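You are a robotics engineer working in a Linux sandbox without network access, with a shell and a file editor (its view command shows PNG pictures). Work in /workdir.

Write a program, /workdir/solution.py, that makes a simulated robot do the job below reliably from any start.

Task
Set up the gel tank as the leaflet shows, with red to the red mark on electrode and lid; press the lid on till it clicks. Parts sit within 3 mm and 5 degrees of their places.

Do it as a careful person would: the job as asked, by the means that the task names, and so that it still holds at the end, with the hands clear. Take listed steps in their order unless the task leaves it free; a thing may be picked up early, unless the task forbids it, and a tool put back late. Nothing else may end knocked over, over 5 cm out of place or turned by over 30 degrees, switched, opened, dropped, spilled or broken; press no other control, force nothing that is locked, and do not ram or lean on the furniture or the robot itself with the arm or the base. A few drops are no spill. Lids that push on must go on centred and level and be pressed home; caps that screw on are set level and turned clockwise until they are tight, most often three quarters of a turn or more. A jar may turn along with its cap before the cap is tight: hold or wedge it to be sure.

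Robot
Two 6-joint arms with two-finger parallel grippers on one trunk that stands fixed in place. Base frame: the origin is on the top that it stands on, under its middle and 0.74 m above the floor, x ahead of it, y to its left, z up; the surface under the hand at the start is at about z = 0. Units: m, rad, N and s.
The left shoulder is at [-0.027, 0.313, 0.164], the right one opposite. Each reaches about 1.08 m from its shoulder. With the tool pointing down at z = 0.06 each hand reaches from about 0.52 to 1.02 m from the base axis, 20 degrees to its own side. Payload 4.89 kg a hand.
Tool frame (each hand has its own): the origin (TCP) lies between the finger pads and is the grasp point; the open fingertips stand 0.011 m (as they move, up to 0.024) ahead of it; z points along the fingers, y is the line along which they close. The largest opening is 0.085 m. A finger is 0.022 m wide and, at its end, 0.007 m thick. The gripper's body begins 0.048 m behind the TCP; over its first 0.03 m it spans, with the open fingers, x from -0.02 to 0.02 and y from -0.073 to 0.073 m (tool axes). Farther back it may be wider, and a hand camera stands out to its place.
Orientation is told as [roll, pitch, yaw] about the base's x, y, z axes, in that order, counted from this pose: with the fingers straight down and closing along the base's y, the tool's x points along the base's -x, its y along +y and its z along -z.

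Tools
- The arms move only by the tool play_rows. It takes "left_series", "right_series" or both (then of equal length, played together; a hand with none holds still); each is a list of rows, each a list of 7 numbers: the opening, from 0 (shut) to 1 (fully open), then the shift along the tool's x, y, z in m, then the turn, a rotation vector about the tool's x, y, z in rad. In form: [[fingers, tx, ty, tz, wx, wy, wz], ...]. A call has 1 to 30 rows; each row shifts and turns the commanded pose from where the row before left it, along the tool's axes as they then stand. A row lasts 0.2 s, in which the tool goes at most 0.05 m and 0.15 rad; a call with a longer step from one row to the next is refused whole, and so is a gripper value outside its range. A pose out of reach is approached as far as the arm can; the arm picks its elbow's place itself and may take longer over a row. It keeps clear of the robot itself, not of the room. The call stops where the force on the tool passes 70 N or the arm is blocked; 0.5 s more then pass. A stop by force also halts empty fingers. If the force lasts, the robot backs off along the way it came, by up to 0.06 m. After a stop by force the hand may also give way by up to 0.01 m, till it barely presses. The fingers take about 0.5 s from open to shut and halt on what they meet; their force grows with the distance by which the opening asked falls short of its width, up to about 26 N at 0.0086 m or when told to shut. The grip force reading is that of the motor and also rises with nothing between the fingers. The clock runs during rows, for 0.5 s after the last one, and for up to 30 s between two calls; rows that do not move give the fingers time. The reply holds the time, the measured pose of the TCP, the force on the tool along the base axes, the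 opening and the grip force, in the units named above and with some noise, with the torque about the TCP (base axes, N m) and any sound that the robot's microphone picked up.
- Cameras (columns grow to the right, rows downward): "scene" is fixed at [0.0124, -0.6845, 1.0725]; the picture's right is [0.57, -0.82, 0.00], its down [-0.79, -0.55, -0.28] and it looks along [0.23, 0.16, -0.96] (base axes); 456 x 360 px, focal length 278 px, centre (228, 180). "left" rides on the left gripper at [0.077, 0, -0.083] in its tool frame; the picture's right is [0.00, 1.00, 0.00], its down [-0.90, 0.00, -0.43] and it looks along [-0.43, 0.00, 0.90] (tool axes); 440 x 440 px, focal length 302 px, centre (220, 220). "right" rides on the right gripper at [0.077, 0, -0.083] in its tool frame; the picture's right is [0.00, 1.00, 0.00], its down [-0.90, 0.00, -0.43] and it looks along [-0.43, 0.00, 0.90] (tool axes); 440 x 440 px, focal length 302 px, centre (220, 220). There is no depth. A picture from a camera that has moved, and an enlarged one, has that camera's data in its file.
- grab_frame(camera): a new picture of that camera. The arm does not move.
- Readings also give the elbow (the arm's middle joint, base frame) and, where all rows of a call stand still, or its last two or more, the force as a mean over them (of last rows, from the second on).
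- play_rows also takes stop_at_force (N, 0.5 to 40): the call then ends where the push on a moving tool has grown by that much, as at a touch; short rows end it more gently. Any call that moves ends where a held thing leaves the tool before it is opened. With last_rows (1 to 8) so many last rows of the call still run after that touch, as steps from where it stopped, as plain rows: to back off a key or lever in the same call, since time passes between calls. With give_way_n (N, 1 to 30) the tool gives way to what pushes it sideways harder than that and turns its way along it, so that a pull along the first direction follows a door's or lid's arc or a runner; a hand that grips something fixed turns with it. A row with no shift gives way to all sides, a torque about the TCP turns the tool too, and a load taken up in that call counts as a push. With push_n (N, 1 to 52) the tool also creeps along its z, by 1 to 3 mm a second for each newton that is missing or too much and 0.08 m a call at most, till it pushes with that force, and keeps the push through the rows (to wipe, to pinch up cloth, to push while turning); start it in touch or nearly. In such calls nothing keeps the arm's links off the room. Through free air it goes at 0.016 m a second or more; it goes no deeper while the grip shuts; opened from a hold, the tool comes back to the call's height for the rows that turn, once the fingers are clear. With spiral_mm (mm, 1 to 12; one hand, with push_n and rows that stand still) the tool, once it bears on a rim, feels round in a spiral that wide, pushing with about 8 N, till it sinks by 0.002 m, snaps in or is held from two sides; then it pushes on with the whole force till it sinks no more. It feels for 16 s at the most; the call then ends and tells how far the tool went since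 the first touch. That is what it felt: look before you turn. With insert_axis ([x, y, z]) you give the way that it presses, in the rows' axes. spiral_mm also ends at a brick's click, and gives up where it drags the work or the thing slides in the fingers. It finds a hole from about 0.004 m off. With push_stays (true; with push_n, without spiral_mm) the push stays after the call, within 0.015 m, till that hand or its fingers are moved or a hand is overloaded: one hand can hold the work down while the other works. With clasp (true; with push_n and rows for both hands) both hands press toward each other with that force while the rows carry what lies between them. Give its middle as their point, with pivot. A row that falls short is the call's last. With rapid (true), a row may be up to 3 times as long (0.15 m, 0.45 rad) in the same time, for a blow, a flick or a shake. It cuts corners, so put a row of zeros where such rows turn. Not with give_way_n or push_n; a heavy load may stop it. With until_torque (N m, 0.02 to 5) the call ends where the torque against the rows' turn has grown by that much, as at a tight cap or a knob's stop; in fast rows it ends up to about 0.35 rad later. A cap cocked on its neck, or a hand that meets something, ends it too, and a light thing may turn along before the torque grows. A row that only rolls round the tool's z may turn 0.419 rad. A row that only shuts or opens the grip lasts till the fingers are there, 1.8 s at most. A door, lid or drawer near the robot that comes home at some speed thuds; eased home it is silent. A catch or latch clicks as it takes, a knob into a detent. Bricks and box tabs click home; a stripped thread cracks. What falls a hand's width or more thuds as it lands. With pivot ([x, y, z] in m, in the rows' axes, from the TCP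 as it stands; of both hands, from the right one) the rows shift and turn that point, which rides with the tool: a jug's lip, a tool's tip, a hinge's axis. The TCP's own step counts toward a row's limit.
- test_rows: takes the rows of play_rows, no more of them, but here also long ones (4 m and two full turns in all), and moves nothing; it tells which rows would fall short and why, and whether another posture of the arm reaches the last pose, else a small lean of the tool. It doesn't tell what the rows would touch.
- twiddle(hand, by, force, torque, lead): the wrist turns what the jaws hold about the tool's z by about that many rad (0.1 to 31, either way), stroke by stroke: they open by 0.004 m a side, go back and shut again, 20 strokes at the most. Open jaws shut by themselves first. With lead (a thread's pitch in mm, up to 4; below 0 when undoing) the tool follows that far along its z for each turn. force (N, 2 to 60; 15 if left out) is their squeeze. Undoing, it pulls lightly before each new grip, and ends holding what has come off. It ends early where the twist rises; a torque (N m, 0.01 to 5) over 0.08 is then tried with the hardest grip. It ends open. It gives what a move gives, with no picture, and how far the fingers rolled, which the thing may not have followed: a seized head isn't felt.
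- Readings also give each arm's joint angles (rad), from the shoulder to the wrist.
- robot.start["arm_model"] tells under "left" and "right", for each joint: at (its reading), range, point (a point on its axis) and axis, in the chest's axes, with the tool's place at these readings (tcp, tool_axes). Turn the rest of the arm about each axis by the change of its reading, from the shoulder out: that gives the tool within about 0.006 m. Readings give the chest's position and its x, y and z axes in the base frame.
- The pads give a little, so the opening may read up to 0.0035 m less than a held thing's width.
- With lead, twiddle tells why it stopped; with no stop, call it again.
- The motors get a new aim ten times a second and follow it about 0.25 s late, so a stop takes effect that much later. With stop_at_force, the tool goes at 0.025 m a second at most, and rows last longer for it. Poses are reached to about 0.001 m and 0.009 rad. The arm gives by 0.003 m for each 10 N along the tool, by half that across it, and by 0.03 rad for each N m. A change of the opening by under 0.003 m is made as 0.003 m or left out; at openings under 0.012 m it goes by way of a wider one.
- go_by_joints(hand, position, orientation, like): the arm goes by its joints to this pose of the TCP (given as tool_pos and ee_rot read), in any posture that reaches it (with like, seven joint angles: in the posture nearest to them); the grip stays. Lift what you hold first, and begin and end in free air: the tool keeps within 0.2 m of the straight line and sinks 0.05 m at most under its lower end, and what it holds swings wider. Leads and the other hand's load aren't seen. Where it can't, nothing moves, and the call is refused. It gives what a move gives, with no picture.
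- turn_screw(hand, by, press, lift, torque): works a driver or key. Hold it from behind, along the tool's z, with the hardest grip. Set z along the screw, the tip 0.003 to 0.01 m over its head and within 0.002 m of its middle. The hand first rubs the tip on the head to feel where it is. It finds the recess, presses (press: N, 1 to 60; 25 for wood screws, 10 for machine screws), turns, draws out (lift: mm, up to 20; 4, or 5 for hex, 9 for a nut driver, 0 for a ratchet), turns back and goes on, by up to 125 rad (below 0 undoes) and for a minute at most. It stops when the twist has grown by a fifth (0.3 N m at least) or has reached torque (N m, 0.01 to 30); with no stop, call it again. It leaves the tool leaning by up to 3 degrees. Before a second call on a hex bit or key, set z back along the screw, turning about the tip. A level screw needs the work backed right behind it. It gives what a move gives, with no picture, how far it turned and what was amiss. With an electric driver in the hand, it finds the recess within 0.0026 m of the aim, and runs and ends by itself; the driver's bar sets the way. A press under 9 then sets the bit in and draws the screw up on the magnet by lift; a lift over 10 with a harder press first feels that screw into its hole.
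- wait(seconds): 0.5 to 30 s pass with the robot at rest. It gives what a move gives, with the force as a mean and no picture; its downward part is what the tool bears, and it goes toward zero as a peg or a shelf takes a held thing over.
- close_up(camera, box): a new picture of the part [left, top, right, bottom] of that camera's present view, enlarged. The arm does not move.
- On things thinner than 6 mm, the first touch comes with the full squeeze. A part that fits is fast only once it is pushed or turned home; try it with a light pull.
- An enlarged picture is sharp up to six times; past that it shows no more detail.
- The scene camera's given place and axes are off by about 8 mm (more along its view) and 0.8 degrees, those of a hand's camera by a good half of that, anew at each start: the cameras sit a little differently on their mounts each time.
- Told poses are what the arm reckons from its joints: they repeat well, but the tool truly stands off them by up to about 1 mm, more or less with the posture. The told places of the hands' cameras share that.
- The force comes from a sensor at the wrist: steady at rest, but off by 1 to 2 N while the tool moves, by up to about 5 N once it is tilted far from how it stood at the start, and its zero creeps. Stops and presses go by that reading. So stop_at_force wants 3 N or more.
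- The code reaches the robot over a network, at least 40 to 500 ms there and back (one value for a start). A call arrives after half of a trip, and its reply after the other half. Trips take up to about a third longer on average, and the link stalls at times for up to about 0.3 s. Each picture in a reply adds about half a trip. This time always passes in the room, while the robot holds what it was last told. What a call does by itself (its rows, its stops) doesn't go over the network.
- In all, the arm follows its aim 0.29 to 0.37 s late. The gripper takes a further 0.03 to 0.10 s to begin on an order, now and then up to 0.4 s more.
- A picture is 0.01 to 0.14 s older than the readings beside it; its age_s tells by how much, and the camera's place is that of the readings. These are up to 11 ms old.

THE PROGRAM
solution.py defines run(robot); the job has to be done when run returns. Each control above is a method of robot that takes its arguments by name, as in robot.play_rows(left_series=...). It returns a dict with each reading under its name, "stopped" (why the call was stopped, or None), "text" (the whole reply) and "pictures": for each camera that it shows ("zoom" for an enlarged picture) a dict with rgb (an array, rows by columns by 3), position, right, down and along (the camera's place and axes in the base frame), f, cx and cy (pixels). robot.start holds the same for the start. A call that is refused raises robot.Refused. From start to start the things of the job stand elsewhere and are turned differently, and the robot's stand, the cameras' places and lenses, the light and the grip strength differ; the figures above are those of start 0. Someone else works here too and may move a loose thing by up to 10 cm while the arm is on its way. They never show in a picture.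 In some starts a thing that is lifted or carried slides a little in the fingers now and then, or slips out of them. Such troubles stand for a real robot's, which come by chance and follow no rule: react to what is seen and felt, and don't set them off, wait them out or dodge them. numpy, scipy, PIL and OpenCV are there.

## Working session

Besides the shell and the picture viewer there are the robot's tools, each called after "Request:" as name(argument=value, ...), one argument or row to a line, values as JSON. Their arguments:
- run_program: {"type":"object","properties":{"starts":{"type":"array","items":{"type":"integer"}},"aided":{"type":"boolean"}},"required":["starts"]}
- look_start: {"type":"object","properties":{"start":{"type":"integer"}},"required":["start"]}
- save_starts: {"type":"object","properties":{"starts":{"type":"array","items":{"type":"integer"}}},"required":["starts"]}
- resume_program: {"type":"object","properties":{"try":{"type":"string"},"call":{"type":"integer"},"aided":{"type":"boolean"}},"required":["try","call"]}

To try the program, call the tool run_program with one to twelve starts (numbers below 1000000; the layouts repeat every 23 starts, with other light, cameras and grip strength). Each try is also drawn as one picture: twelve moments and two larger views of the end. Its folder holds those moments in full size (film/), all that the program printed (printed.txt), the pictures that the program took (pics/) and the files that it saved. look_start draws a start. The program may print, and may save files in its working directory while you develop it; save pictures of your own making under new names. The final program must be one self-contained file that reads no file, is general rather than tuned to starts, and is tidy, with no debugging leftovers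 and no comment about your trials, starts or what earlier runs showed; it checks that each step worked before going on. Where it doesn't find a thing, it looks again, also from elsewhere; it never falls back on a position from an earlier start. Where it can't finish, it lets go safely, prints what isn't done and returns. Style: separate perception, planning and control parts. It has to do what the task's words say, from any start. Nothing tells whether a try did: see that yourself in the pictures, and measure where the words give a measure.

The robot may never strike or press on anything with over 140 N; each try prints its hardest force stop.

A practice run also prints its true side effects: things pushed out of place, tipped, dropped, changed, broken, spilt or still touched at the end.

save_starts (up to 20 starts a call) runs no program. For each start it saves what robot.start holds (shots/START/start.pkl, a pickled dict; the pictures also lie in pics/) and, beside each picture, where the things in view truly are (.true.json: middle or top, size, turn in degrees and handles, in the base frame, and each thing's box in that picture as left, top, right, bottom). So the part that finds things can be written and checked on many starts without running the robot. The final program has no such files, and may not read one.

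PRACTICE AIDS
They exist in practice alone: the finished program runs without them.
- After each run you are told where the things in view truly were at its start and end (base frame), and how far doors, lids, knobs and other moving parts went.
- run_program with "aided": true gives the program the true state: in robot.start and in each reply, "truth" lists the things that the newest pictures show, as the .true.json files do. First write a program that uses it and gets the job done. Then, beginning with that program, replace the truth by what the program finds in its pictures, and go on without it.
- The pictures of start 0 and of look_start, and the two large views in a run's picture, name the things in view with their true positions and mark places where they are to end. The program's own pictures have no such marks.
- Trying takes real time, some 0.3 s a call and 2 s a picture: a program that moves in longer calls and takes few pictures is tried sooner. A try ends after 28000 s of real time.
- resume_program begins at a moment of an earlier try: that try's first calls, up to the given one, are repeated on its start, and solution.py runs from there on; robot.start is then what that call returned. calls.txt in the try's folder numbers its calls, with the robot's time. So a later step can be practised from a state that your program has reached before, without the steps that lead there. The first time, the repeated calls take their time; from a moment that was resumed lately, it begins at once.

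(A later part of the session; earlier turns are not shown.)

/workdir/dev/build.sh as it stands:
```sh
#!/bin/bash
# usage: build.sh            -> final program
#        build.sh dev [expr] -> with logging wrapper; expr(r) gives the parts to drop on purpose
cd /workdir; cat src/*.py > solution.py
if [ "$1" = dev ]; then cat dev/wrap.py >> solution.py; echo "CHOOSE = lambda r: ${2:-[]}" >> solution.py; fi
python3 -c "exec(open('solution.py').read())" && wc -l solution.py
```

```bash
cd /workdir && cat src/45_planner*
```

```text
# ---------------------------------------------------------------------------
# Planning: grasps, paths and viewpoints
# ---------------------------------------------------------------------------

MAST = placed(np.vstack([beads((-0.01, 0, 0.05), (-0.16, 0, 0.80), 0.06, 13),
                         beads((0, -0.02, 0.08), (0, 0.02, 0.08), 0.09, 2),
                         beads((-0.16, 0, 0.85), (-0.08, 0, 1.0), 0.12, 3)]), np.eye(4))
FULL_OPENING = 0.085
UNSEEN_HEIGHT = 0.29    # nothing on the bench is taller
TRAVEL_HEIGHT = 0.09    # the hand and its load keep over this where they can
ROOMY = 0.035           # more clearance than this earns nothing
TIGHT = 0.005           # less clearance than this rules a pose out
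FINGER_ROOM = 0.0018    # what the fingers keep from the things beside a part
STANDOFF = 0.05         # the hand comes to a part, and leaves it, along its fingers from this far
LIFT = 0.05
BEST_MERIT = 0.073


@cache
def load_beads(shape):
    """Spheres that fill a part, in its own frame."""
    middle, half = shape.bounds
    radius = np.clip(half.min(), 0.008, 0.014)
    inner = np.maximum(half - 0.8 * radius, 0)
    grid = np.array(list(itertools.product(*(np.linspace(-h, h, int(np.ceil(h / 0.013)) + 1) for h in inner))))
    filled = gap_to_boxes((middle + grid[:, None], 0.0), np.eye(4), shape.solids) < 0.8 * radius
    return np.c_[middle + grid, np.full(len(grid), radius)][filled]


def backed_off(tool, distance=STANDOFF):
    return tool @ frame((0.0, 0.0, -distance))


def overlap(points, low, high):
    """Whether the box round the points meets the one from low to high."""
    return (points.max(axis=0) > low).all() and (points.min(axis=0) < high).all()


@dataclass
class Grasps:
    """All ways of closing the fingers on one piece of a part."""
    frames: np.ndarray      # the tool in the part's frame
    families: np.ndarray    # alike but for their depth
    firmness: np.ndarray    # 0 to 1, by the area that the pads bear on
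    levers: np.ndarray      # from the middle of that area to the part's middle


def fingertip_places(pinch, axes):
    """Families of places, from the piece's middle, for fingertips that are turned like the axes."""
    half, (across, _, along) = pinch.piece[1], axes.T
    extent, thin = np.abs(along) @ half, half.argmin()
    for side in np.arange(-40, 41, 5) * MM:
        yield side * across + np.arange(-extent, extent + 0.01, 1.5 * MM)[:, None] * along
    if thin != pinch.axis and abs(along[thin]) > 0.45:
        # A plate that lies on its face leaves room only for the fingertips' lower corners.
        down, long = np.eye(3)[thin] * np.sign(along[thin]), 3 - thin - pinch.axis
        corner = 11 * MM * across * np.sign(np.round(across @ down, 6))
        for place in np.arange(-half[long] + 1.5 * MM, half[long], 2 * MM):
            yield [(half[thin] - MM) * down + place * np.eye(3)[long] - corner]


@cache
def grasps_on(shape, pinch):
    middle, half = pinch.piece
    closing, found = np.eye(3)[pinch.axis], []
    pad = np.array(list(itertools.product(np.arange(-10.5, 11), [0], -np.arange(0.5, 28)))) * MM
    for angle in np.radians(np.arange(0, 360, 7.5)):
        along = rot(pinch.axis, angle) @ np.roll(closing, 1)
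        axes = np.c_[np.cross(closing, along), closing, along]
        for tips in map(np.array, fingertip_places(pinch, axes)):
            points, family = tips[:, None] + pad @ axes.T, len(found)
            bearing = (np.abs(points) < half).all(axis=2)
            areas = bearing.sum(axis=1)
            for i in np.flatnonzero((areas >= 13) & ~bearing[:, pad[:, 2] < -0.026].any(axis=1)):
                found.append((frame(middle + tips[i] - finger_reach(pinch.width) * along, axes), family,
                              np.sqrt(min(areas[i] / 420, 1)) - 1e-5 * areas[i],
                              shape.bounds[0] - middle - points[i, bearing[i]].mean(axis=0)))
    columns = [np.array(column) for column in zip(*found)]
    fingers = np.vstack([finger_beads(pinch.opening), finger_beads(pinch.width, 2.5 * MM)])
    free = gap_to_boxes(placed(fingers, columns[0]), np.eye(4), shape.solids) > FINGER_ROOM
    return Grasps(*(column[free] for column in columns))


@dataclass
class Move:
    """One way to take a part and set it down."""
    pinch: Pinch
    grasp: np.ndarray       # the tool in the part's frame
    goal: np.ndarray        # the part's frame when it has been set down
    merit: float
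    drop: float = 0.0       # how far over that the fingers may have to let go


def looking_at(target, distance, axes, camera):
    """The tool frame with these axes whose camera has the target in its picture's middle."""
    camera = frame(axes=axes) @ camera
    return frame(target - distance * camera[:3, 2] - camera[:3, 3], axes)


class Planner:
    """Plans for the working hand among the things whose places are known."""

    def __init__(self, hand, idle, places):
        self.hand, self.idle, self.arm, self.places = hand, idle, hand.arm, places
        self.barred = []        # tool frames that turned out not to work
        self.random = np.random.default_rng(0)

    def idle_body(self):
        return join(*self.idle.arm.body(self.idle.posture, self.idle.gap).values())

    def clearance(self, q, gap, load=None, close=False):
        """Free space round the arm in each posture; -1 where the joints can't take it.

        The load is given as spheres in the base frame. With close, the fingers and
        the load are not held off the bench and the job's small things.
        """
        q = np.atleast_2d(q)
        result = np.full(len(q), -1.0)
        valid = self.arm.slack(q) > 0.04
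        if not valid.any():
            return result
        body = self.arm.body(q[valid], gap)
        end = body["hand"]
        if load is not None:
            end = join(end, (np.broadcast_to(load[0], (len(q),) + load[0].shape[1:])[valid], load[1]))
        outer = join(end, body["wrist"], body["fore"])
        moving = join(outer, body["upper"])
        bulky = outer[1] > (0.025 if close else 0.0)
        exposed = outer[0][:, bulky], outer[1][bulky]
        gaps = [gap_between(join(end, body["wrist"]), body["foot"]), gap_between(end, body["upper"]),
                gap_between((end[0][:, 4:], end[1][4:]), body["fore"]), gap_between(moving, MAST),
                gap_between(moving, self.idle_body()) - 0.015, gap_to_bench(exposed)]
        gaps += [gap_to_boxes(exposed, pose, [SHAPES[thing].bounds])
                 for thing, pose in self.places.items() if thing != "leaflet"]
        if "leaflet" in self.places:
            gaps.append(gap_to_leaflet(moving, self.places["leaflet"]))
        else:
            gaps.append(gap_to_bench(outer) - UNSEEN_HEIGHT + ROOMY)
        result[valid] = np.min(gaps, axis=0)
        return result

    def room(self, tools, gap, load=None, close=False):
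        return self.clearance(self.arm.postures(tools), gap, load, close)

    def path(self, goal, load=None):
        """Tool frames that lead to the goal clear of everything, or None.

        The load is given as spheres in the tool's frame.
        """
        arm, gap, start = self.arm, self.hand.opening, self.hand.posture
        end = arm.postures(goal)[0]
        if not np.isfinite(end).all():
            return None
        riding = hand_beads(gap) if load is None else np.vstack([hand_beads(gap), load])

        def room(q):
            return self.clearance(q, gap, None if load is None else placed(load, arm.tools(q)))

        def sweep(stops):
            return np.vstack([np.linspace(a, b, int(np.abs(b - a).max() / 0.035) + 2)[1:]
                              for a, b in zip(stops[:-1], stops[1:])])

        def cost(stops):
            q = sweep(stops)
            tools = arm.tools(q)
            spots = np.vstack([self.hand.aim[:3, 3], tools[:, :3, 3]])
            strides = np.linalg.norm(np.diff(spots, axis=0), axis=1)
            due = np.minimum(ends[0] + 0.2 * np.linalg.norm(spots[1:] - spots[0], axis=1),
                             ends[1] + 0.2 * np.linalg.norm(spots[1:] - spots[-1], axis=1))
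            free = room(q)
            if (free < np.minimum(due - 0.003, TIGHT)).any():
                return np.inf
            short = max(np.max(np.minimum(due, ROOMY) - free) - 0.003, 0)
            low = np.maximum(TRAVEL_HEIGHT - gap_to_bench(placed(riding, tools)), 0) @ strides
            return 60 * short + 80 * low + 0.004 * len(q) + strides.sum()

        def lifted(q, height):
            """The posture with the hand raised, and nearer to the shoulder if need be."""
            tool = raised(arm.tools(q)[0], height)
            inward = unit((arm.shoulder - tool[:3, 3]) * (1, 1, 0))
            options = arm.postures([frame(inward * d) @ tool for d in np.arange(0, 0.3, 0.02)])
            return options[np.argmax(arm.slack(options) > 0.05)]

        def routes():
            yield [start, end]
            for height in (0.04, 0.1, 0.2, 0.32):
                for a, b in ((height, 0), (0, height), (height, height)):
                    yield [start, lifted(start, a), lifted(end, b), end]
            for _ in range(250):
                a, b = (lifted(q, self.random.choice((0, 0.03, 0.08, 0.15, 0.25))) for q in (start, end))
                via = a + (b - a) * self.random.uniform(0.1, 0.9)
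                yield [start, a, via + self.random.normal(0, (0.3, 0.3, 0.4, 0.3, 0.1, 0.4)), b, end]

        ends = room(np.array([start, end]))
        if ends[1] < -0.004:
            return None
        best, least = None, np.inf
        for count, stops in enumerate(routes()):
            value = cost(stops) if np.isfinite(stops).all() else np.inf
            if value < least:
                best, least = stops, value
            if least < (0.25 if count < 12 else 1.5 + count / 40):
                break
        if best is None:
            return None
        tools, kept = arm.tools(sweep(best)), [self.hand.aim]
        for tool, following in zip(tools[:-1], tools[1:]):
            distance, angle = apart(kept[-1], following)
            if distance > 0.045 or angle > 0.14:
                kept.append(tool)
        return kept[1:] + [goal]

    def headroom(self, thing, goal):
        """How far over a goal the part has to be to pass over all that stands near it."""
        hull = carry(goal, SHAPES[thing].hull)
        tops = [carry(pose, SHAPES[other].hull)[:, 2].max() for other, pose in self.places.items()
                if other not in (thing, "leaflet")
                and gap_to_boxes((hull[None], 0.0), pose, [SHAPES[other].bounds])[0] < 0.03]
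        return max(max(tops, default=0.0) + 0.02 - hull[:, 2].min(), 0.035)

    def fitting(self, thing, pinch, pose):
        """Which grasps on a part at a pose come from above and have room for the fingers, all the way in."""
        shape = SHAPES[thing]
        tools = pose @ grasps_on(shape, pinch).frames
        level = min(self.places["tank"][2, 3], carry(pose, shape.hull)[:, 2].min())
        free = tools[:, 2, 2] < -0.49
        stages = [(pinch.width, 0.0)] + [(pinch.opening, back) for back in np.arange(0, STANDOFF, 0.007)]
        for gap, back in stages:
            if not free.any():
                break
            fingers = placed(finger_beads(gap), backed_off(tools[free], back))
            able = gap_to_bench(fingers) > level + 0.6 * MM
            low, high = fingers[0].min(axis=(0, 1)), fingers[0].max(axis=(0, 1))
            for other, place in self.places.items():
                boxes = [box for box in SHAPES[other].solids if other not in (thing, "leaflet")
                         and overlap(carry(place, corners(box)), low - FINGER_ROOM, high + FINGER_ROOM)]
                if boxes and able.any():
                    able[able] = gap_to_boxes((fingers[0][able], 0.0), place, boxes) > FINGER_ROOM
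            free[free] = able
        return free

    def room_at(self, thing, pinch, grasps, pose, height):
        """The arm's least clearance while it takes or leaves a part at a pose, for each grasp."""
        tools = pose @ grasps
        rooms = [self.room(tools, pinch.opening, close=True), self.room(backed_off(tools), pinch.opening, close=True)]
        for rise in (0.5 * height, height):
            load = placed(load_beads(SHAPES[thing]), raised(pose, rise))
            rooms.append(self.room(raised(tools, rise), pinch.width, load, close=True) + 0.003)
        for barred in self.barred:
            like = ((np.linalg.norm(tools[:, :3, 3] - barred[:3, 3], axis=1) < 0.012)
                    & (np.einsum("nij,ij->n", tools[:, :3, :3], barred[:3, :3]) > 2.95))
            rooms.append(np.where(like, -1.0, 1.0))
        return np.min(rooms, axis=0)

    def best_move(self, thing, pose, goals, memo=None):
        """The best way to bring a part from a pose to one of the goals in one go, or None."""
        shape, best, memo = SHAPES[thing], None, {} if memo is None else memo

        def fits(pinch, place):
            key = pinch, place.tobytes()
            if key not in memo:
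                memo[key] = self.fitting(thing, pinch, place)
            return memo[key]

        for pinch, goal in itertools.product(shape.pinches, goals):
            if best and best.merit > BEST_MERIT - pinch.penalty:
                continue
            options = grasps_on(shape, pinch)
            merits = 0.02 * options.firmness - pinch.penalty
            for place in (pose, goal):
                tilt = np.arccos(np.clip(-options.frames[:, :3, 2] @ place[2, :3], -1, 1))
                merits = merits - 0.012 * tilt - 0.12 * np.linalg.norm(options.levers @ place[:2, :3].T, axis=1)
            order = np.argsort(-merits)
            order = order[(fits(pinch, pose) & fits(pinch, goal))[order]]
            order = order[np.sort(np.unique(options.families[order], return_index=True)[1])][:90]
            if not len(order):
                continue
            grasps = np.concatenate([options.frames[order], options.frames[order] @ HALF_TURN])
            merits, room = np.tile(merits[order], 2), self.room_at(thing, pinch, grasps, pose, LIFT)
            able = room > TIGHT
            if able.any():
                there = self.room_at(thing, pinch, grasps[able], goal, self.headroom(thing, goal))
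                room[able] = np.minimum(room[able], there)
            first, second = self.arm.postures(pose @ grasps), self.arm.postures(goal @ grasps)
            merits += (np.minimum(room, ROOMY)
                       + 0.06 * np.minimum(np.minimum(self.arm.slack(first), self.arm.slack(second)), 0.3)
                       - 0.0006 * np.abs(first - second).max(axis=1)
                       - 0.0003 * np.abs(first - self.hand.posture).max(axis=1))
            i = np.argmax(np.where(room > TIGHT, merits, -np.inf))
            if room[i] > TIGHT and (best is None or merits[i] > best.merit):
                best = Move(pinch, grasps[i], goal, merits[i])
        return best

    def move_to_seat(self, thing, pose, memo=None):
        """The best move into the part's seat; it lets go a little over it if it must."""
        seats = SHAPES[thing].alike(seat_of(thing, self.places["tank"]))
        for drop in (0.0, 0.004, 0.008):
            move = self.best_move(thing, pose, [raised(seat, drop) for seat in seats], memo)
            if move:
                return Move(move.pinch, move.grasp, raised(move.goal, -drop), move.merit - 2 * drop, drop)
        return None

    def stopovers(self, thing, near, bare):
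        """Poses in which a part can be put down on the bare bench, the nearer ones first."""
        shape, found = SHAPES[thing], []
        rim = np.array([(x, y, 0) for x in np.linspace(-1, 1, 9) for y in np.linspace(-1, 1, 5)])
        for _ in range(1500):
            attitude = turned(2, self.random.uniform(-np.pi, np.pi)) @ shape.rests[self.random.integers(len(shape.rests))]
            hull = carry(attitude, shape.hull)
            spot = near[:2] + self.random.normal(0, self.random.choice((0.03, 0.12, 0.25)), 2)
            pose = frame((*spot - hull[:, :2].mean(axis=0), self.places["tank"][2, 3] - hull[:, 2].min())) @ attitude
            heading = turned(2, np.arctan2(-attitude[0, 1], attitude[1, 1]))
            half = np.ptp(carry(inverse(heading), hull), axis=0) / 2 + 0.025
            footprint = (*spot, 0.0) + carry(heading, rim * half)
            if 0.27 < np.linalg.norm(spot - self.arm.shoulder[:2]) < 0.8 and bare(footprint).all() and all(
                    gap_to_boxes((footprint[None], 0.0), place, [SHAPES[other].bounds])[0] > 0.005
                    for other, place in self.places.items() if other != thing):
                found.append(pose)
        found = found[:60]
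        return sorted(found, key=lambda pose: np.linalg.norm(pose[:2, 3] - near[:2]))

    def move_to_stopover(self, thing, pose, bare):
        """The best move to a place on the bench from which the seat is better reached."""
        best, least, memo = None, -np.inf, {}
        for stop in self.stopovers(thing, pose[:3, 3], bare):
            first = self.best_move(thing, pose, SHAPES[thing].alike(stop), memo)
            if first and first.merit > least:
                second = self.move_to_seat(thing, first.goal, memo)
                merit = min(first.merit, second.merit) if second else first.merit - 1
                merit -= 0.03 * apart(pose, stop)[0]
                if merit > least:
                    best, least = first, merit
            if least > 0.045:
                break
        return best

    def sight(self, tools, points):
        """Which points the hand's camera sees from each tool frame, with the fingers open."""
        tools = np.reshape(tools, (-1, 4, 4))
        cameras = tools @ self.hand.camera
        rays = points[None] - cameras[:, None, :3, 3]
        local = rays @ cameras[:, :3, :3]
        u, v = (local[..., i] / np.maximum(local[..., 2], 1e-3) for i in (0, 1))
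        seen = (np.maximum(np.abs(u), np.abs(v)) < 0.92 * self.hand.field) & (
            (v < 0.1) | (np.abs(u) < np.minimum(0.28, 0.55 - 0.7 * v)))
        body = self.arm.body(self.arm.postures(tools), FULL_OPENING)
        length, rays = np.linalg.norm(rays, axis=-1), unit(rays)
        for centres, radii in (body["foot"], body["upper"], self.idle_body(), MAST):
            towards = centres - cameras[:, None, :3, 3]
            along = rays @ towards.transpose(0, 2, 1)
            near = (towards ** 2).sum(-1)[:, None] - along ** 2 < radii ** 2
            seen &= ~(near & (along > 0) & (along < length[..., None])).any(axis=2)
        if "leaflet" in self.places:
            for t in np.linspace(0.3, 0.95, 8):
                spots = cameras[:, None, :3, 3] + rays * (length * t)[..., None]
                gaps = gap_to_leaflet((spots.reshape(-1, 1, 3), 0.0), self.places["leaflet"])
                seen &= gaps.reshape(seen.shape) > 0.003
        return seen

    def viewpoints(self, points, distance, axes, taken=(), load=None):
        """Tool frames that show the points, best if turned like the axes and away from views taken."""
        target, heading = points.mean(axis=0), yaw_of(axes @ DOWN)
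        like = looking_at(target, distance, axes, self.hand.camera)
        tools = np.array([like] + [
            looking_at(target, distance * far, rot(2, heading + yaw) @ rot(1, pitch) @ rot(0, roll) @ DOWN,
                       self.hand.camera)
            for yaw, pitch, roll, far in itertools.product(
                np.radians(np.arange(0, 360, 30)), (0.45, 0.2, 0.0, -0.2), (0.0, 0.3, -0.3), (1.0, 1.35))])
        room = self.room(tools, self.hand.opening, None if load is None else placed(load, tools))
        able = (room > 2 * TIGHT) & (gap_to_bench(placed(hand_beads(FULL_OPENING), tools)) > TRAVEL_HEIGHT)
        tools, room = tools[able], room[able]
        if not len(tools):
            return []
        cost = (np.array([0.1 * angle + 0.5 * far for far, angle in (apart(like, tool) for tool in tools)])
                + 1.5 * (1 - self.sight(tools, points).mean(axis=1))
                + 8 * (ROOMY - np.minimum(room, ROOMY))
                + 0.5 * (0.25 - np.minimum(self.arm.slack(self.arm.postures(tools)), 0.25)))
        rays = unit((tools @ self.hand.camera)[:, :3, 3] - target)
        for spot in taken:
            cost += 1.2 * np.maximum(0.6 - np.linalg.norm(rays - unit(spot - target), axis=1), 0)
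        return list(tools[np.argsort(cost)[:6]])

    def overview(self, tools, cells):
        """How well, from 0 to 1, each tool frame's camera shows the cells from above."""
        cameras = (np.reshape(tools, (-1, 4, 4)) @ self.hand.camera)[:, :3, 3]
        steep = unit(cameras[:, None] - cells[None])[..., 2]
        return self.sight(tools, cells) * np.clip((steep - 0.72) / 0.12, 0, 1)

    def lookouts(self, cells, weights, taken, load=None):
        """High tool frames, those that show most of the weighted cells from above first."""
        arm = self.arm
        tools = np.array([
            frame(arm.shoulder * (1, 1, 0) + rot(2, heading) @ (reach, arm.side * OFFSET, 0.43),
                  rot(2, heading + spin) @ rot(1, pitch) @ DOWN)
            for heading, reach, spin, pitch in itertools.product(
                np.radians(np.arange(-125, 126, 25)), (0.30, 0.45, 0.60), (0.0, 1.4, -1.4, 2.8, -2.8), (0.45, 0.2))])
        tools = tools[self.room(tools, FULL_OPENING, None if load is None else placed(load, tools)) > ROOMY]
        if not len(tools):
            return []
        cameras = (tools @ self.hand.camera)[:, :3, 3]
        gain = self.overview(tools, cells) @ weights
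        gain /= 1 + 0.06 * np.abs(arm.postures(tools) - self.hand.posture).max(axis=1)
        for spot in taken:
            gain *= np.clip(np.linalg.norm(cameras - spot, axis=1) / 0.12, 0.1, 1)
        return list(tools[np.argsort(-gain)[:6]])
```

```bash
cd /workdir && cat src/50_hand* src/60_job*
```

```text
# ---------------------------------------------------------------------------
# Control
# ---------------------------------------------------------------------------

class Hand:
    """Drives one arm, and keeps track of the pose that it was last told."""

    def __init__(self, robot, name):
        self.robot, self.name, self.readings = robot, name, robot.start
        self.arm = Arm(name, robot.start)
        self.aim, self.opening, self.sounds = self.pose, self.gap, ""
        shot = robot.start["pictures"][name]
        self.camera = inverse(self.pose) @ camera_frame(shot)
        self.lens = shot["f"], np.array([shot["cx"], shot["cy"]])
        self.field = shot["cx"] / shot["f"]

    def read(self, key):
        return np.array(self.readings[f"{self.name}_{key}"])

    @property
    def pose(self):
        return frame(self.read("tool_pos"), Rotation.from_euler("xyz", self.read("ee_rot")).as_matrix() @ DOWN)

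    @property
    def posture(self):
        return np.delete(self.read("joint angles"), 2)

    @property
    def gap(self):
        return float(self.read("finger_gap"))

    @property
    def force(self):
        return self.read("ft_force")

    def take_in(self, reply):
        """Keeps a reply's readings; returns why its call ended early, or None."""
        self.readings = reply
        self.sounds += str(reply.get("heard") or "")
        return reply["stopped"] or ("out of reach" if "out of reach" in reply["text"] else None)

    def play(self, tools, **options):
        """Goes through the tool frames, one a row; returns why it stopped short, or None."""
        for first in range(0, len(tools), 30):
            batch = [self.aim] + list(tools[first:first + 30])
            steps = [inverse(a) @ b for a, b in zip(batch[:-1], batch[1:])]
            rows = [[min(self.opening / FULL_OPENING, 1.0), *step[:3, 3].tolist(),
                     *turn_vector(step[:3, :3]).tolist()] for step in steps]
            stopped = self.take_in(self.robot.play_rows(**{self.name + "_series": rows}, **options))
            self.follow_up(batch, stopped)
            if stopped:
                return stopped
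        return None

    def follow_up(self, batch, stopped):
        """Works out where the aim now lies, from the rows and the measured pose."""
        pose, aim = self.pose, batch[-1]
        if stopped:
            line = [m for a, b in zip(batch[:-1], batch[1:]) for m in [a] + between(a, b, 0.0003, 0.004)]
            aim = min(line, key=lambda m: np.dot(apart(m, pose), (1.0, 0.1)))
        distance, angle = apart(aim, pose)
        pressing = np.linalg.norm(self.force) > 6.0
        self.aim = pose if not pressing and (distance > 0.003 or angle > 0.025) else aim

    def line(self, goal, step=0.02, **options):
        return self.play(between(self.aim, goal, step, 0.1), **options)

    def follow(self, tools):
        frames = [self.aim]
        for tool in tools:
            frames += between(frames[-1], tool, 0.048, 0.145)
        return self.play(frames[1:] + frames[-1:])

    def true_up(self):
        """Takes out what the hand, in free air, stands off its aim."""
        goal, self.aim = self.aim, self.pose
        distance, angle = apart(goal, self.aim)
        return self.line(goal) if distance > 0.0003 or angle > 0.004 else None

    def set_opening(self, opening):
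        self.opening = opening
        return self.play([self.aim] * 2)

    def wait(self, seconds=0.5):
        return self.take_in(self.robot.wait(seconds=seconds))

    def shoot(self, points=None):
        """A picture from the hand's camera; with points, an enlarged one of where they lie."""
        focal, centre = self.lens
        if points is not None:
            local = carry(inverse(self.pose @ self.camera), points)
            pixels = (centre + focal * local[:, :2] / np.maximum(local[:, 2:], 0.02)).clip(0, 2 * centre)
            half = max(np.ptp(pixels, axis=0).max() / 2 + 25, 75)
            if half < 0.85 * centre.min():
                middle = ((pixels.min(axis=0) + pixels.max(axis=0)) / 2).clip(half, 2 * centre - half)
                box = np.r_[middle - half, middle + half].round().astype(int).tolist()
                return self.robot.close_up(camera=self.name, box=box)["pictures"]["zoom"]
        return self.robot.grab_frame(camera=self.name)["pictures"][self.name]


class Setback(Exception):
    """A step did not go as planned; it can be tried again."""


class Stuck(Exception):
    """The job cannot go on."""


@dataclass
class Hold:
    """A part between the fingers."""
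    thing: str
    pinch: Pinch
    part: np.ndarray        # the part in the tool's frame
    origin: np.ndarray      # where it was taken from

    @property
    def load(self):
        spheres = load_beads(SHAPES[self.thing])
        return np.c_[carry(self.part, spheres[:, :3]), spheres[:, 3]]


def disc(middle, radius):
    """Points on and round a spot on the bench."""
    return (middle[0], middle[1], 0.02) + np.array([(0, 0, 0)] + [(x, y, 0) for x, y in circle(0, radius)])


class Job:
    """Looks over the bench and puts the parts into the tank with the nearer hand."""

    ATTEMPTS = 14
    TOUCH = 10.0            # N, for setting a part down
    PRESS = 55.0            # N, the most that the lid is pressed with
    NUDGES = ((0, 0), (0, 0), (1.3, 0), (-1.3, 0), (0, 1.3), (0, -1.3))   # mm, from try to try

    def __init__(self, robot):
        camera = camera_frame(robot.start["pictures"]["scene"])
        self.focus = camera[:3, 3] - camera[:3, 2] * camera[2, 3] / camera[2, 2]
        names = ("left", "right") if self.focus[1] > 0 else ("right", "left")
        self.hand, self.idle = (Hand(robot, name) for name in names)
        self.scene, self.hold, self.clicked = Scene(), None, False
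        self.places = self.scene.places
        self.planner = Planner(self.hand, self.idle, self.places)

    # -- moving and looking --

    @property
    def load(self):
        return self.hold and self.hold.load

    def guard(self, stopped):
        """Passes on why a call stopped, unless the held part has been lost."""
        if self.hold and self.hand.gap < 0.0012:
            thing, spot = self.hold.thing, self.hand.pose[:3, 3]
            far = np.linalg.norm((spot - self.hold.origin[:3, 3])[:2]) > 0.05
            self.places[thing] = flat_frame(*spot[:2]) if far else self.hold.origin
            self.hold = None
            raise Setback(f"the {thing} slipped out of the fingers")
        return stopped

    def travel(self, goal):
        """Brings the hand to a tool frame through free air; False if it can't."""
        for _ in range(2):
            path = self.planner.path(goal, self.load)
            if path is None:
                return False
            if not self.guard(self.hand.follow(path)):
                return True
            self.guard(self.hand.wait())
        return False

    def picture(self, points=None, past_load=False):
        """A picture from where the hand is; with past_load, what it holds is masked out."""
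        hand, hold = self.hand, self.hold
        load = [carry(hold.part, SHAPES[hold.thing].hull)] if hold and past_load else []
        links = hand.arm.body(hand.posture, hand.gap)
        centres, radii = join(links["foot"], links["upper"], self.planner.idle_body())
        return Picture(hand.shoot(points), self.scene.eye, hand.pose, hand.gap, (centres[0], radii), load)

    def look(self, points, distance, taken=(), heading=None, pitch=0.35):
        """A list with a picture of the points, from another side than those taken."""
        if not self.hold:
            self.hand.opening = FULL_OPENING
        heading = yaw_of(self.hand.pose[:3, :3] @ DOWN) if heading is None else heading
        axes, spots = rot(2, heading) @ rot(1, pitch) @ DOWN, [picture.camera[:3, 3] for picture in taken]
        for tool in self.planner.viewpoints(points, distance, axes, spots, self.load):
            if self.travel(tool):
                return [self.picture(points, past_load=True)]
        return []

    def look_round(self, points, distance, count):
        pictures = []
        for _ in range(count):
            pictures += self.look(points, distance, pictures)
        return pictures

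    def outline(self, thing, margin=0.0):
        """Corners of a box round a thing at its known place."""
        return carry(self.places[thing], corners(SHAPES[thing].bounds + [[0], [margin]]))

    def roam(self, middle, reach, count):
        """Pictures from high up, each from where most of the bench that is still unseen shows."""
        ticks = np.arange(-0.75, 0.76, 0.05)
        cells = middle + np.array(list(itertools.product(ticks, ticks, [0.02])))
        weights = np.exp(-(np.linalg.norm(cells - middle, axis=1) / reach) ** 4)
        cells, weights, taken = cells[weights > 0.02], weights[weights > 0.02], []
        for _ in range(count):
            if any(self.travel(tool) for tool in self.planner.lookouts(cells, weights, taken, self.load)):
                picture = self.picture(past_load=True)
                weights = weights * (1 - 0.85 * self.planner.overview(self.hand.pose, cells)[0])
                taken.append(picture.camera[:3, 3])
                yield picture

    # -- getting to know the bench --

    def get_ready(self):
        """Lifts both hands over all that stands on the bench, and draws the idle arm in."""
        for hand in (self.hand, self.idle):
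            hand.opening = FULL_OPENING
            hand.follow([raised(hand.aim, max(UNSEEN_HEIGHT + 0.09 - hand.aim[2, 3], 0))])
        arm, posture = self.idle.arm, self.idle.posture
        self.idle.follow(arm.tools(np.linspace(posture, arm.drawn_up(posture), 12)[1:]))

    def survey(self):
        """Finds all things of the job."""
        scene, pictures, lookouts = self.scene, [], self.roam(self.focus, 0.5, 14)

        def look_out():
            picture = next(lookouts, None)
            if picture is None:
                raise Stuck("not all things of the job were found")
            scene.eye.whites.append(bench_white(picture.rgb))
            pictures.append(picture)

        def seek(thing, radius, check):
            while not (scene.find(thing, pictures, self.focus, radius, leeway=0.08) and check(thing, pictures)):
                self.places.pop(thing, None)
                look_out()

        for _ in range(3):
            look_out()
        seek("leaflet", 0.45, self.check_from_above)
        seek("tank", 0.65, self.calibrate)
        scene.confirm("leaflet", pictures, flat(0.004, 0.02))
        for thing in ("plate rack", "comb rack", "lid", "carrier"):
            seek(thing, 0.7, self.check_closely)

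    def check_from_above(self, thing, pictures):
        """Makes sure of a large thing with more pictures from high up."""
        middle = self.places.pop(thing)[:3, 3]
        pictures += self.roam(middle, 0.22, 2)
        return self.scene.find(thing, pictures, middle, 0.35)

    def calibrate(self, thing, pictures):
        """Looks at the tank from all sides, near and far, to learn how the camera sits."""
        points, views = self.outline(thing, 0.01), []
        outward = self.places[thing][:3, 3] - self.hand.arm.shoulder
        for turn, pitch, distance in ((-1.9, 0.3, 0.33), (-1.7, 0.0, 0.2), (0.0, 0.2, 0.25),
                                      (1.7, 0.0, 0.2), (1.9, 0.3, 0.33)):
            views += self.look(points, distance, (), np.arctan2(outward[1], outward[0]) + turn, pitch)
        pictures += views
        return len(views) > 2 and self.scene.calibrate(views)

    def check_closely(self, thing, pictures):
        """Makes sure of a thing from near by; of a rack, also of what stands in it."""
        views = []
        for _ in range(3):
            views += self.look(self.outline(thing, 0.04), 0.3, views)
            if views and (self.scene.fill_rack(thing, views) if thing in RACKS
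                          else self.scene.find(thing, views, self.places[thing][:3, 3], 0.15)):
                return True
        pictures += views
        return False

    def check_tank(self):
        """Pictures of the tank from two sides; if it has been moved, it is first found again."""
        pictures = self.look_round(self.outline("tank"), 0.26, 2)
        if self.clicked or self.scene.confirm("tank", pictures, flat(0.003, 0.015)):
            return pictures
        self.search_for("tank")
        return self.look_round(self.outline("tank"), 0.26, 2)

    def search_for(self, thing):
        """Looks about a thing's last known place, and then farther off, till it is found."""
        scene, middle = self.scene, self.places[thing][:3, 3] * (1, 1, 0)

        def found(radius):
            if SHAPES[thing].probes and scene.find(thing, pictures, middle, radius):
                return self.check_closely(thing, [])
            return (thing != "tank" and scene.hunt(thing, pictures, middle, radius)
                    and scene.settle(thing, self.look_round(self.outline(thing, 0.01), 0.22, 3)))

        pictures = self.look(disc(middle, 0.12), 0.34)
        for radius, distance in ((0.12, 0.34), (0.12, 0.3), (0.2, 0.44), (0.2, 0.44)):
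            pictures += self.look(disc(middle, radius), distance, pictures)
            if pictures and found(radius + 0.1):
                return
        for picture in self.roam(middle, 0.4, 6):
            pictures.append(picture)
            if found(0.5):
                return
        raise Stuck(f"the {thing} was not found again")

    # -- handling a part --

    def plan(self, thing):
        """How to bring a part to its seat, or else to a place from which it can be."""
        pose = self.places[thing]
        move = self.planner.move_to_seat(thing, pose)
        if move:
            return move, True
        pictures = list(self.roam(pose[:3, 3] * (1, 1, 0), 0.3, 2))
        move = self.planner.move_to_stopover(thing, pose, self.scene.bare(pictures, pose[:3, 3]))
        if not move:
            raise Setback(f"the {thing} can't be reached")
        return move, False

    def take(self, thing, move):
        """Checks a part's place from close by, grips it and lifts it."""
        hand, planned = self.hand, self.places[thing]
        hand.opening = move.pinch.opening
        if not self.travel(backed_off(planned @ move.grasp)):
            self.planner.barred.append(planned @ move.grasp)
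            raise Setback(f"the way to the {thing} is not free")
        if not self.scene.confirm(thing, [self.picture(self.outline(thing, 0.005))], flat(0.002, 0.03)):
            raise Setback(f"the {thing} is not where it was")
        tool = self.places[thing] @ move.grasp
        hand.line(backed_off(tool))
        stopped = hand.line(tool, 0.005, stop_at_force=7) or hand.true_up()
        if stopped and apart(hand.pose, tool)[0] > 0.003:
            self.planner.barred.append(tool)
            self.step_back()
            raise Setback(f"the hand did not get down to the {thing}")
        hand.set_opening(move.pinch.width + 0.004)
        if gap_to_bench(placed(finger_beads(move.pinch.width), tool))[0] < self.places["tank"][2, 3] + 0.0035:
            self.feel_for_bench()
        hand.set_opening(0.0)
        if abs(hand.gap - move.pinch.width) > 0.002:
            self.let_go(move.pinch)
            raise Setback(f"the fingers missed the {thing}")
        self.hold = Hold(thing, move.pinch, inverse(move.grasp), self.places.pop(thing))
        if self.guard(hand.line(raised(hand.aim, LIFT), 0.012)):
            self.planner.barred.append(tool)
            raise Setback(f"the {thing} did not come free")

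    def feel_for_bench(self):
        """Sets the fingertips just over the bench, so that they get all of a flat part's edge."""
        hand = self.hand
        hand.line(raised(hand.aim, -0.006), 0.001, stop_at_force=4)
        hand.line(raised(hand.pose, 0.0008))

    def step_back(self):
        """Draws the hand back along its fingers."""
        goal = backed_off(self.hand.aim)
        for _ in range(2):
            if not self.hand.line(goal, 0.012):
                break

    def let_go(self, pinch):
        hand = self.hand
        hand.line(hand.pose)
        hand.set_opening(pinch.opening)
        self.hold = None
        self.step_back()

    def hover(self, goal):
        """Carries the held part to over a goal, and measures how it now sits in the fingers."""
        hand, hold = self.hand, self.hold
        if not self.travel(raised(goal @ inverse(hold.part), self.planner.headroom(hold.thing, goal))):
            self.planner.barred.append(goal @ inverse(hold.part))
            raise Setback(f"the {hold.thing} can't be brought over its place")
        guess = hand.pose @ hold.part
        pictures = [self.picture()]
        if SHAPES[hold.thing].bounds[1].max() < 0.04:
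            pictures.append(self.picture(carry(guess, SHAPES[hold.thing].hull)))
        sighting = self.scene.in_hand(hold.thing, hold.pinch, guess, pictures)
        self.guard(hand.wait())
        if sighting.support < 0.45:
            raise Setback(f"the {hold.thing} does not sit in the fingers as it should")
        hold.part = inverse(pictures[0].tool) @ sighting.pose
        return pictures[0]

    def lower(self, goal):
        """Lowers the held part onto a goal till it touches; gives how far over it that is."""
        hand, hold = self.hand, self.hold
        tool = goal @ inverse(hold.part)
        self.guard(hand.line(raised(tool, hand.aim[2, 3] - tool[2, 3])) or hand.true_up())
        self.guard(hand.line(raised(tool, -0.010), 0.004, stop_at_force=self.TOUCH))
        return hand.pose[2, 3] - tool[2, 3]

    def over_tank(self, seat):
        """Hovers over a seat, given in the tank's frame, and measures the tank; gives the seat."""
        for leeway in (0.0, 0.2, 0.3):
            picture = self.hover(self.places["tank"] @ seat)
            others = {**self.scene.besides("tank"), self.hold.thing: picture.tool @ self.hold.part}
            sighting = fit("tank", self.places["tank"], [picture], flat(0.003, 0.015), others)
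            if self.scene.accept("tank", sighting, leeway):
                return self.places["tank"] @ seat
            self.check_tank()
        raise Setback("the tank does not show under the hand")

    def insert(self, move):
        """Sets the held part into its seat; lifts it and tries again where it catches."""
        hand, hold = self.hand, self.hold
        seat = inverse(self.places["tank"]) @ move.goal
        for count, (x, y) in enumerate(self.NUDGES):
            if count == 2:
                self.check_tank()
            goal = self.over_tank(seat)
            above, hand.sounds = hand.aim, ""
            height = self.lower(frame(self.places["tank"][:3, :3] @ (x, y, 0) * MM) @ goal)
            if hold.thing == "lid":
                home = self.clicked = self.press() if height < 0.008 else "snap" in hand.sounds
            else:
                home = -0.008 < height < 0.005 + move.drop
            if home:
                self.places[hold.thing] = goal
                self.let_go(hold.pinch)
                return
            self.guard(hand.line(raised(hand.aim, above[2, 3] - hand.aim[2, 3]), 0.012))
        raise Setback(f"the {hold.thing} does not go into its seat")

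    def press(self):
        """Presses down on the lid, a little harder each time; True once it has clicked."""
        hand = self.hand
        for _ in range(30):
            if "snap" in hand.sounds or hand.force[2] > self.PRESS or hand.line(raised(hand.aim, -0.0015)):
                break
        return "snap" in hand.sounds

    def set_down(self, goal):
        """Puts the held part down outside the tank."""
        hold = self.hold
        self.hover(goal)
        if self.lower(goal) < -0.008:
            self.guard(self.hand.line(raised(self.hand.aim, LIFT), 0.012))
            raise Setback(f"nothing bears the {hold.thing} there")
        self.places[hold.thing] = goal
        self.let_go(hold.pinch)

    def put_back(self):
        """Brings a part that is still held back to where it came from."""
        hold = self.hold
        if hold:
            try:
                self.travel(raised(hold.origin @ inverse(hold.part), LIFT))
                self.guard(self.hand.line(raised(self.hand.aim, -self.hand.aim[2, 3]), 0.004, stop_at_force=self.TOUCH))
            except Setback:
                return
            self.places[hold.thing] = self.hand.pose @ hold.part
            self.let_go(hold.pinch)

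    def install(self, thing):
        """Brings one part into its seat, and sees that it sits there."""
        scene = self.scene
        for _ in range(self.ATTEMPTS):
            try:
                move, direct = self.plan(thing)
                self.take(thing, move)
                if direct:
                    self.insert(move)
                else:
                    self.set_down(move.goal)
                if not (self.clicked or scene.confirm(thing, [self.picture(self.outline(thing, 0.01))],
                                                      (0.0008, 0.0008, 0.003, 0.02, 0.02, 0.02))):
                    raise Setback(f"the {thing} is not where it was put")
            except Setback as setback:
                print(f"Looking again: {setback}.")
                self.put_back()
                self.search_for(thing)
            if self.clicked if thing == "lid" else scene.sits(thing):
                scene.seated.append(thing)
                return
        raise Stuck(f"the {thing} could not be put in")

    def inspect(self, things):
        """Looks the tank over from two sides; parts that do not sit right count as loose again."""
        scene, pictures = self.scene, self.check_tank()
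        for thing in things:
            if not (scene.confirm(thing, pictures, loose(0.0015, 0.02)) and scene.sits(thing)):
                self.search_for(thing)
                if not scene.sits(thing):
                    scene.seated.remove(thing)
        return all(thing in scene.seated for thing in things)

    def do(self):
        """Goes through the leaflet's steps; the lid goes on once all else is seen to sit."""
        self.get_ready()
        self.survey()
        inner = [thing for thing in SEATS if thing != "lid"]
        for _ in range(3):
            for thing in inner:
                if thing not in self.scene.seated:
                    self.install(thing)
            if self.inspect(inner):
                self.install("lid")
                self.inspect(["lid"])
                return
        raise Stuck("the parts do not stay in their seats")

    def withdraw(self):
        """Puts down what is still held, and takes the hand clear of the work."""
        self.put_back()
        if "tank" in self.places:
            self.look(self.outline("tank"), 0.3)


def run(robot):
    job = Job(robot)
    try:
        job.do()
    except (Stuck, Setback, robot.Refused) as reason:
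        print(f"Stopped: {reason}.")
    job.withdraw()
    left = [thing for thing in SEATS if thing not in job.scene.seated]
    print(f"Not done: {', '.join(left)}." if left else "The gel tank is set up and its lid has clicked.")
```

```bash
cd /workdir && cat dev/wrap.py && dev/build.sh dev "[['purple comb','yellow comb','green comb'][r.integers(3)]]"
```

```text
# ======================= development wrapper (not part of the final program) =======================
import pickle, sys, time, traceback
np.set_printoptions(precision=1, suppress=True, linewidth=200)
_N = {'gel tank': 'tank', 'gel carrier': 'carrier', 'black electrode plate': 'black electrode',
      'red electrode plate': 'red electrode', 'purple well comb': 'purple comb', 'yellow well comb': 'yellow comb',
      'green well comb': 'green comb', 'safety lid': 'lid', 'gel tank leaflet': 'leaflet', 'casting gate': 'gate'}
_D = dict(log=[], truth=[], job=None, out=None, depth=0, t0=time.process_time(), dropped=set(), calls=0)


def _say(*a):
    j = _D['job']
    _D['out'].write('%6.1f ' % (j.hand.readings['clock'] if j else 0) + ' ' * _D['depth'] + ' '.join(str(x) for x in a) + '\n')
    _D['out'].flush()


def _err(thing, pose):
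    mid = carry(pose, SHAPES[thing].bounds[0])
    c = [t for t in _D['truth'] if _N.get(t['name'], '?') in thing and 'rack' not in thing]
    if not c: return ''
    t = min(c, key=lambda t: np.linalg.norm(t['centre'] - mid))
    return 'err %s yaw %.1f/%s tilt %.1f/%s' % ((mid - t['centre']) * 1e3, np.degrees(yaw_of(pose)), t['yaw'],
                                               np.degrees(np.arccos(np.clip(pose[2, 2], -1, 1))), t['tilt'])


class _Spy:
    def __init__(self, robot): self._r = robot

    def __getattr__(self, k):
        v = getattr(self._r, k)
        if not callable(v) or k == 'Refused': return v

        def call(**kw):
            o = v(**kw); _D['calls'] += 1
            if k in ('grab_frame', 'close_up'): _D['truth'] = o.get('truth', [])
            if o.get('stopped') or o.get('heard') or 'out of reach' in o.get('text', ''):
                h = _D['job'].hand.name
                _say('  #%d' % _D['calls'], k, 'STOP' if o.get('stopped') else '', str(o.get('stopped'))[:110] if o.get('stopped') else 'OUT OF REACH' if not o.get('heard') else '',
                     o.get('heard') or '', 'F', np.array(o[h + '_ft_force']), 'gap', o[h + '_finger_gap'])
            return o
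        return call


def _trace(cls, name, show=lambda a, r: ''):
    f = getattr(cls, name)

    def g(self, *a, **k):
        _say('>', name, *[x for x in a if isinstance(x, str)], '#%d' % _D['calls']); _D['depth'] += 1
        try:
            r = f(self, *a, **k)
            s = show(a, r)
            if s: _say('=', s)
            return r
        except (Setback, Stuck) as e:
            if not hasattr(e, 'told'): _say('!!', type(e).__name__, e); e.told = 1
            raise
        finally:
            _D['depth'] -= 1
    setattr(cls, name, g)


def _move(a, r):
    m, direct = r; j = _D['job']; sh = SHAPES[a[0]]
    return 'direct %s pinch %d merit %.3f drop %s tilt %.0f/%.0f tip %s' % (
        direct, sh.pinches.index(m.pinch), m.merit, m.drop, np.degrees(np.arccos(-(j.places[a[0]] @ m.grasp)[2, 2].clip(-1, 1))),
        np.degrees(np.arccos(-(m.goal @ m.grasp)[2, 2].clip(-1, 1))), carry(m.grasp, (0, 0, finger_reach(m.pinch.width))) * 1e3)


for _n in ('survey', 'install', 'take', 'insert', 'set_down', 'put_back', 'search_for', 'inspect', 'press', 'withdraw', 'feel_for_bench', 'check_from_above', 'check_tank'):
    if hasattr(Job, _n): _trace(Job, _n)
_trace(Job, 'plan', _move)
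_trace(Job, 'lower', lambda a, r: 'height %.1f' % (r * 1e3))
_trace(Job, 'check_closely', lambda a, r: str(r))
_trace(Job, 'calibrate', lambda a, r: '%s mount %s %s %s' % (r, _D['job'].scene.eye.mount[:3, 3] * 1e3, turn_vector(_D['job'].scene.eye.mount[:3, :3]) * 1e3, _err('tank', _D['job'].places['tank'])))
_trace(Scene, 'hunt', lambda a, r: str(r))
_accept, _in_hand, _picture, _travel, _sits, _fill = Scene.accept, Scene.in_hand, Job.picture, Job.travel, Scene.sits, Scene.fill_rack


def _a(self, thing, s, *a):
    old = self.places.get(thing); r = _accept(self, thing, s, *a)
    _say('accept' if r else 'REJECT', thing, '%.2f/%d' % (s.support, s.count),
         'moved %.1fmm %.1fdeg' % tuple(np.array(apart(old, s.pose)) * (1e3, 57.3)) if old is not None else 'at %s' % (s.pose[:3, 3] * 1e3), _err(thing, s.pose))
    return r


def _i(self, thing, pinch, guess, pictures):
    s = _in_hand(self, thing, pinch, guess, pictures); d = inverse(guess) @ s.pose; m = SHAPES[thing].bounds[0]
    _say('in hand', thing, '%.2f/%d' % (s.support, s.count), 'shift', (carry(d, m) - m) * 1e3, np.degrees(turn_vector(d[:3, :3])), _err(thing, s.pose))
    return s


def _p(self, points=None, **k):
    p = _picture(self, points, **k); f = sys._getframe(1); tags = []
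    while f and len(tags) < 6:
        if f.f_code.co_name not in ('g', '<genexpr>', 'look_round', 'do', 'run'): tags.append(f.f_code.co_name)
        f = f.f_back
    _D['log'].append(dict(tag='<'.join(tags[:3]), jpg=cv2.imencode('.png', p.rgb)[1], focal=p.focal, centre=p.centre, told=p.told, tool=p.tool, gap=p.gap, body=p.body, load=p.load,
                          truth=_D['truth'], places=dict(self.places), seated=list(self.scene.seated), clock=self.hand.readings['clock'], call=_D['calls'],
                          hold=self.hold and (self.hold.thing, self.hold.part), mount=p.eye.mount, whites=list(p.eye.whites), slack=p.eye.slack))
    _say('pic', len(_D['log']) - 1, tags[0])
    return p


def _t(self, goal):
    if self.hold and ('tank ' + self.hold.thing) in FORCED and 'tank' not in _D['dropped']:
        _D['dropped'].add('tank'); rs = np.random.default_rng(int(abs(self.focus[0]) * 1e6)); a = rs.uniform(0, 6.3)
        _say('FORCED WRONG TANK'); self.scene.note('tank', frame((.08 * np.cos(a), .08 * np.sin(a), 0)) @ self.places['tank'] @ turned(2, rs.normal(0, .2)))
    if self.hold and self.hold.thing in FORCED and self.hold.thing not in _D['dropped']:
        _D['dropped'].add(self.hold.thing); path = self.planner.path(goal, self.load)
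        rs = np.random.default_rng(int(abs(self.focus[0]) * 1e6) + len(_D['dropped']))
        k = int(len(path) * rs.uniform(0, 1) ** 1.5)
        _say('FORCED DROP', self.hold.thing, k, 'of', len(path), path[k][:3, 3] * 1e3)
        frames = [self.hand.aim]
        for tool in path[:k + 1]: frames += between(frames[-1], tool, 0.048, 0.145)
        if len(frames) > 3: self.hand.play(frames[1:-2])
        self.hand.opening = self.hold.pinch.width + 0.015; self.hand.play(frames[-2:] + frames[-1:] * 2)
        self.hand.set_opening(0.0); self.guard(None)
    r = _travel(self, goal)
    if not r: _say('NO TRAVEL to', goal[:3, 3] * 1e3, 'from', self.hand.pose[:3, 3] * 1e3)
    return r


def _s(self, thing):
    r = _sits(self, thing); m = SHAPES[thing].bounds[0]; seat = seat_of(thing, self.places['tank'])
    _say('sits' if r else 'NOT SEATED', thing, (carry(inverse(seat) @ self.places[thing], m) - m) * 1e3)
    return r


def _f(self, rack, pictures):
    old = self.places[rack]; r = _fill(self, rack, pictures)
    _say('fill', rack, r, (self.places[rack] - old)[:3, 3] * 1e3, [(k[:5], round(fit(k, self.places[k], pictures, flat(.001, .01), self.besides(k)).support, 2), _err(k, self.places[k])[:22]) for k in RACKS[rack][2] if r])
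    return r


Scene.accept, Scene.in_hand, Job.picture, Job.travel, Scene.sits, Scene.fill_rack = _a, _i, _p, _t, _s, _f
_init = Job.__init__


def _new(self, robot):
    _init(self, robot); _D['job'] = self


Job.__init__ = _new
_run = run


def run(robot):
    _D['out'] = open('trace.txt', 'w')
    FORCED[:] = CHOOSE(np.random.default_rng(int(abs(robot.start['pictures']['scene']['position'][0]) * 1e6)))
    try:
        _run(_Spy(robot))
        T = _D['truth']; tank = [t for t in T if t['name'] == 'gel tank']
        if tank:
            base = flat_frame(*tank[0]['centre'][:2], np.radians(tank[0]['yaw']))
            _say('END', [(_N.get(t['name']), (carry(inverse(base), t['centre']) * 1e3).round().tolist(), (t['yaw'] - tank[0]['yaw'] + 90) % 180 - 90, t['tilt']) for t in T if 'leaflet' not in t['name']])
    except Exception:
        _say(traceback.format_exc()); print(traceback.format_exc()[-600:])
    finally:
        _say('cpu %.0f calls %d pics %d' % (time.process_time() - _D['t0'], _D['calls'], len(_D['log'])))
        pickle.dump(_D['log'], open('log.pkl', 'wb'))


FORCED = []
2207 solution.py
```

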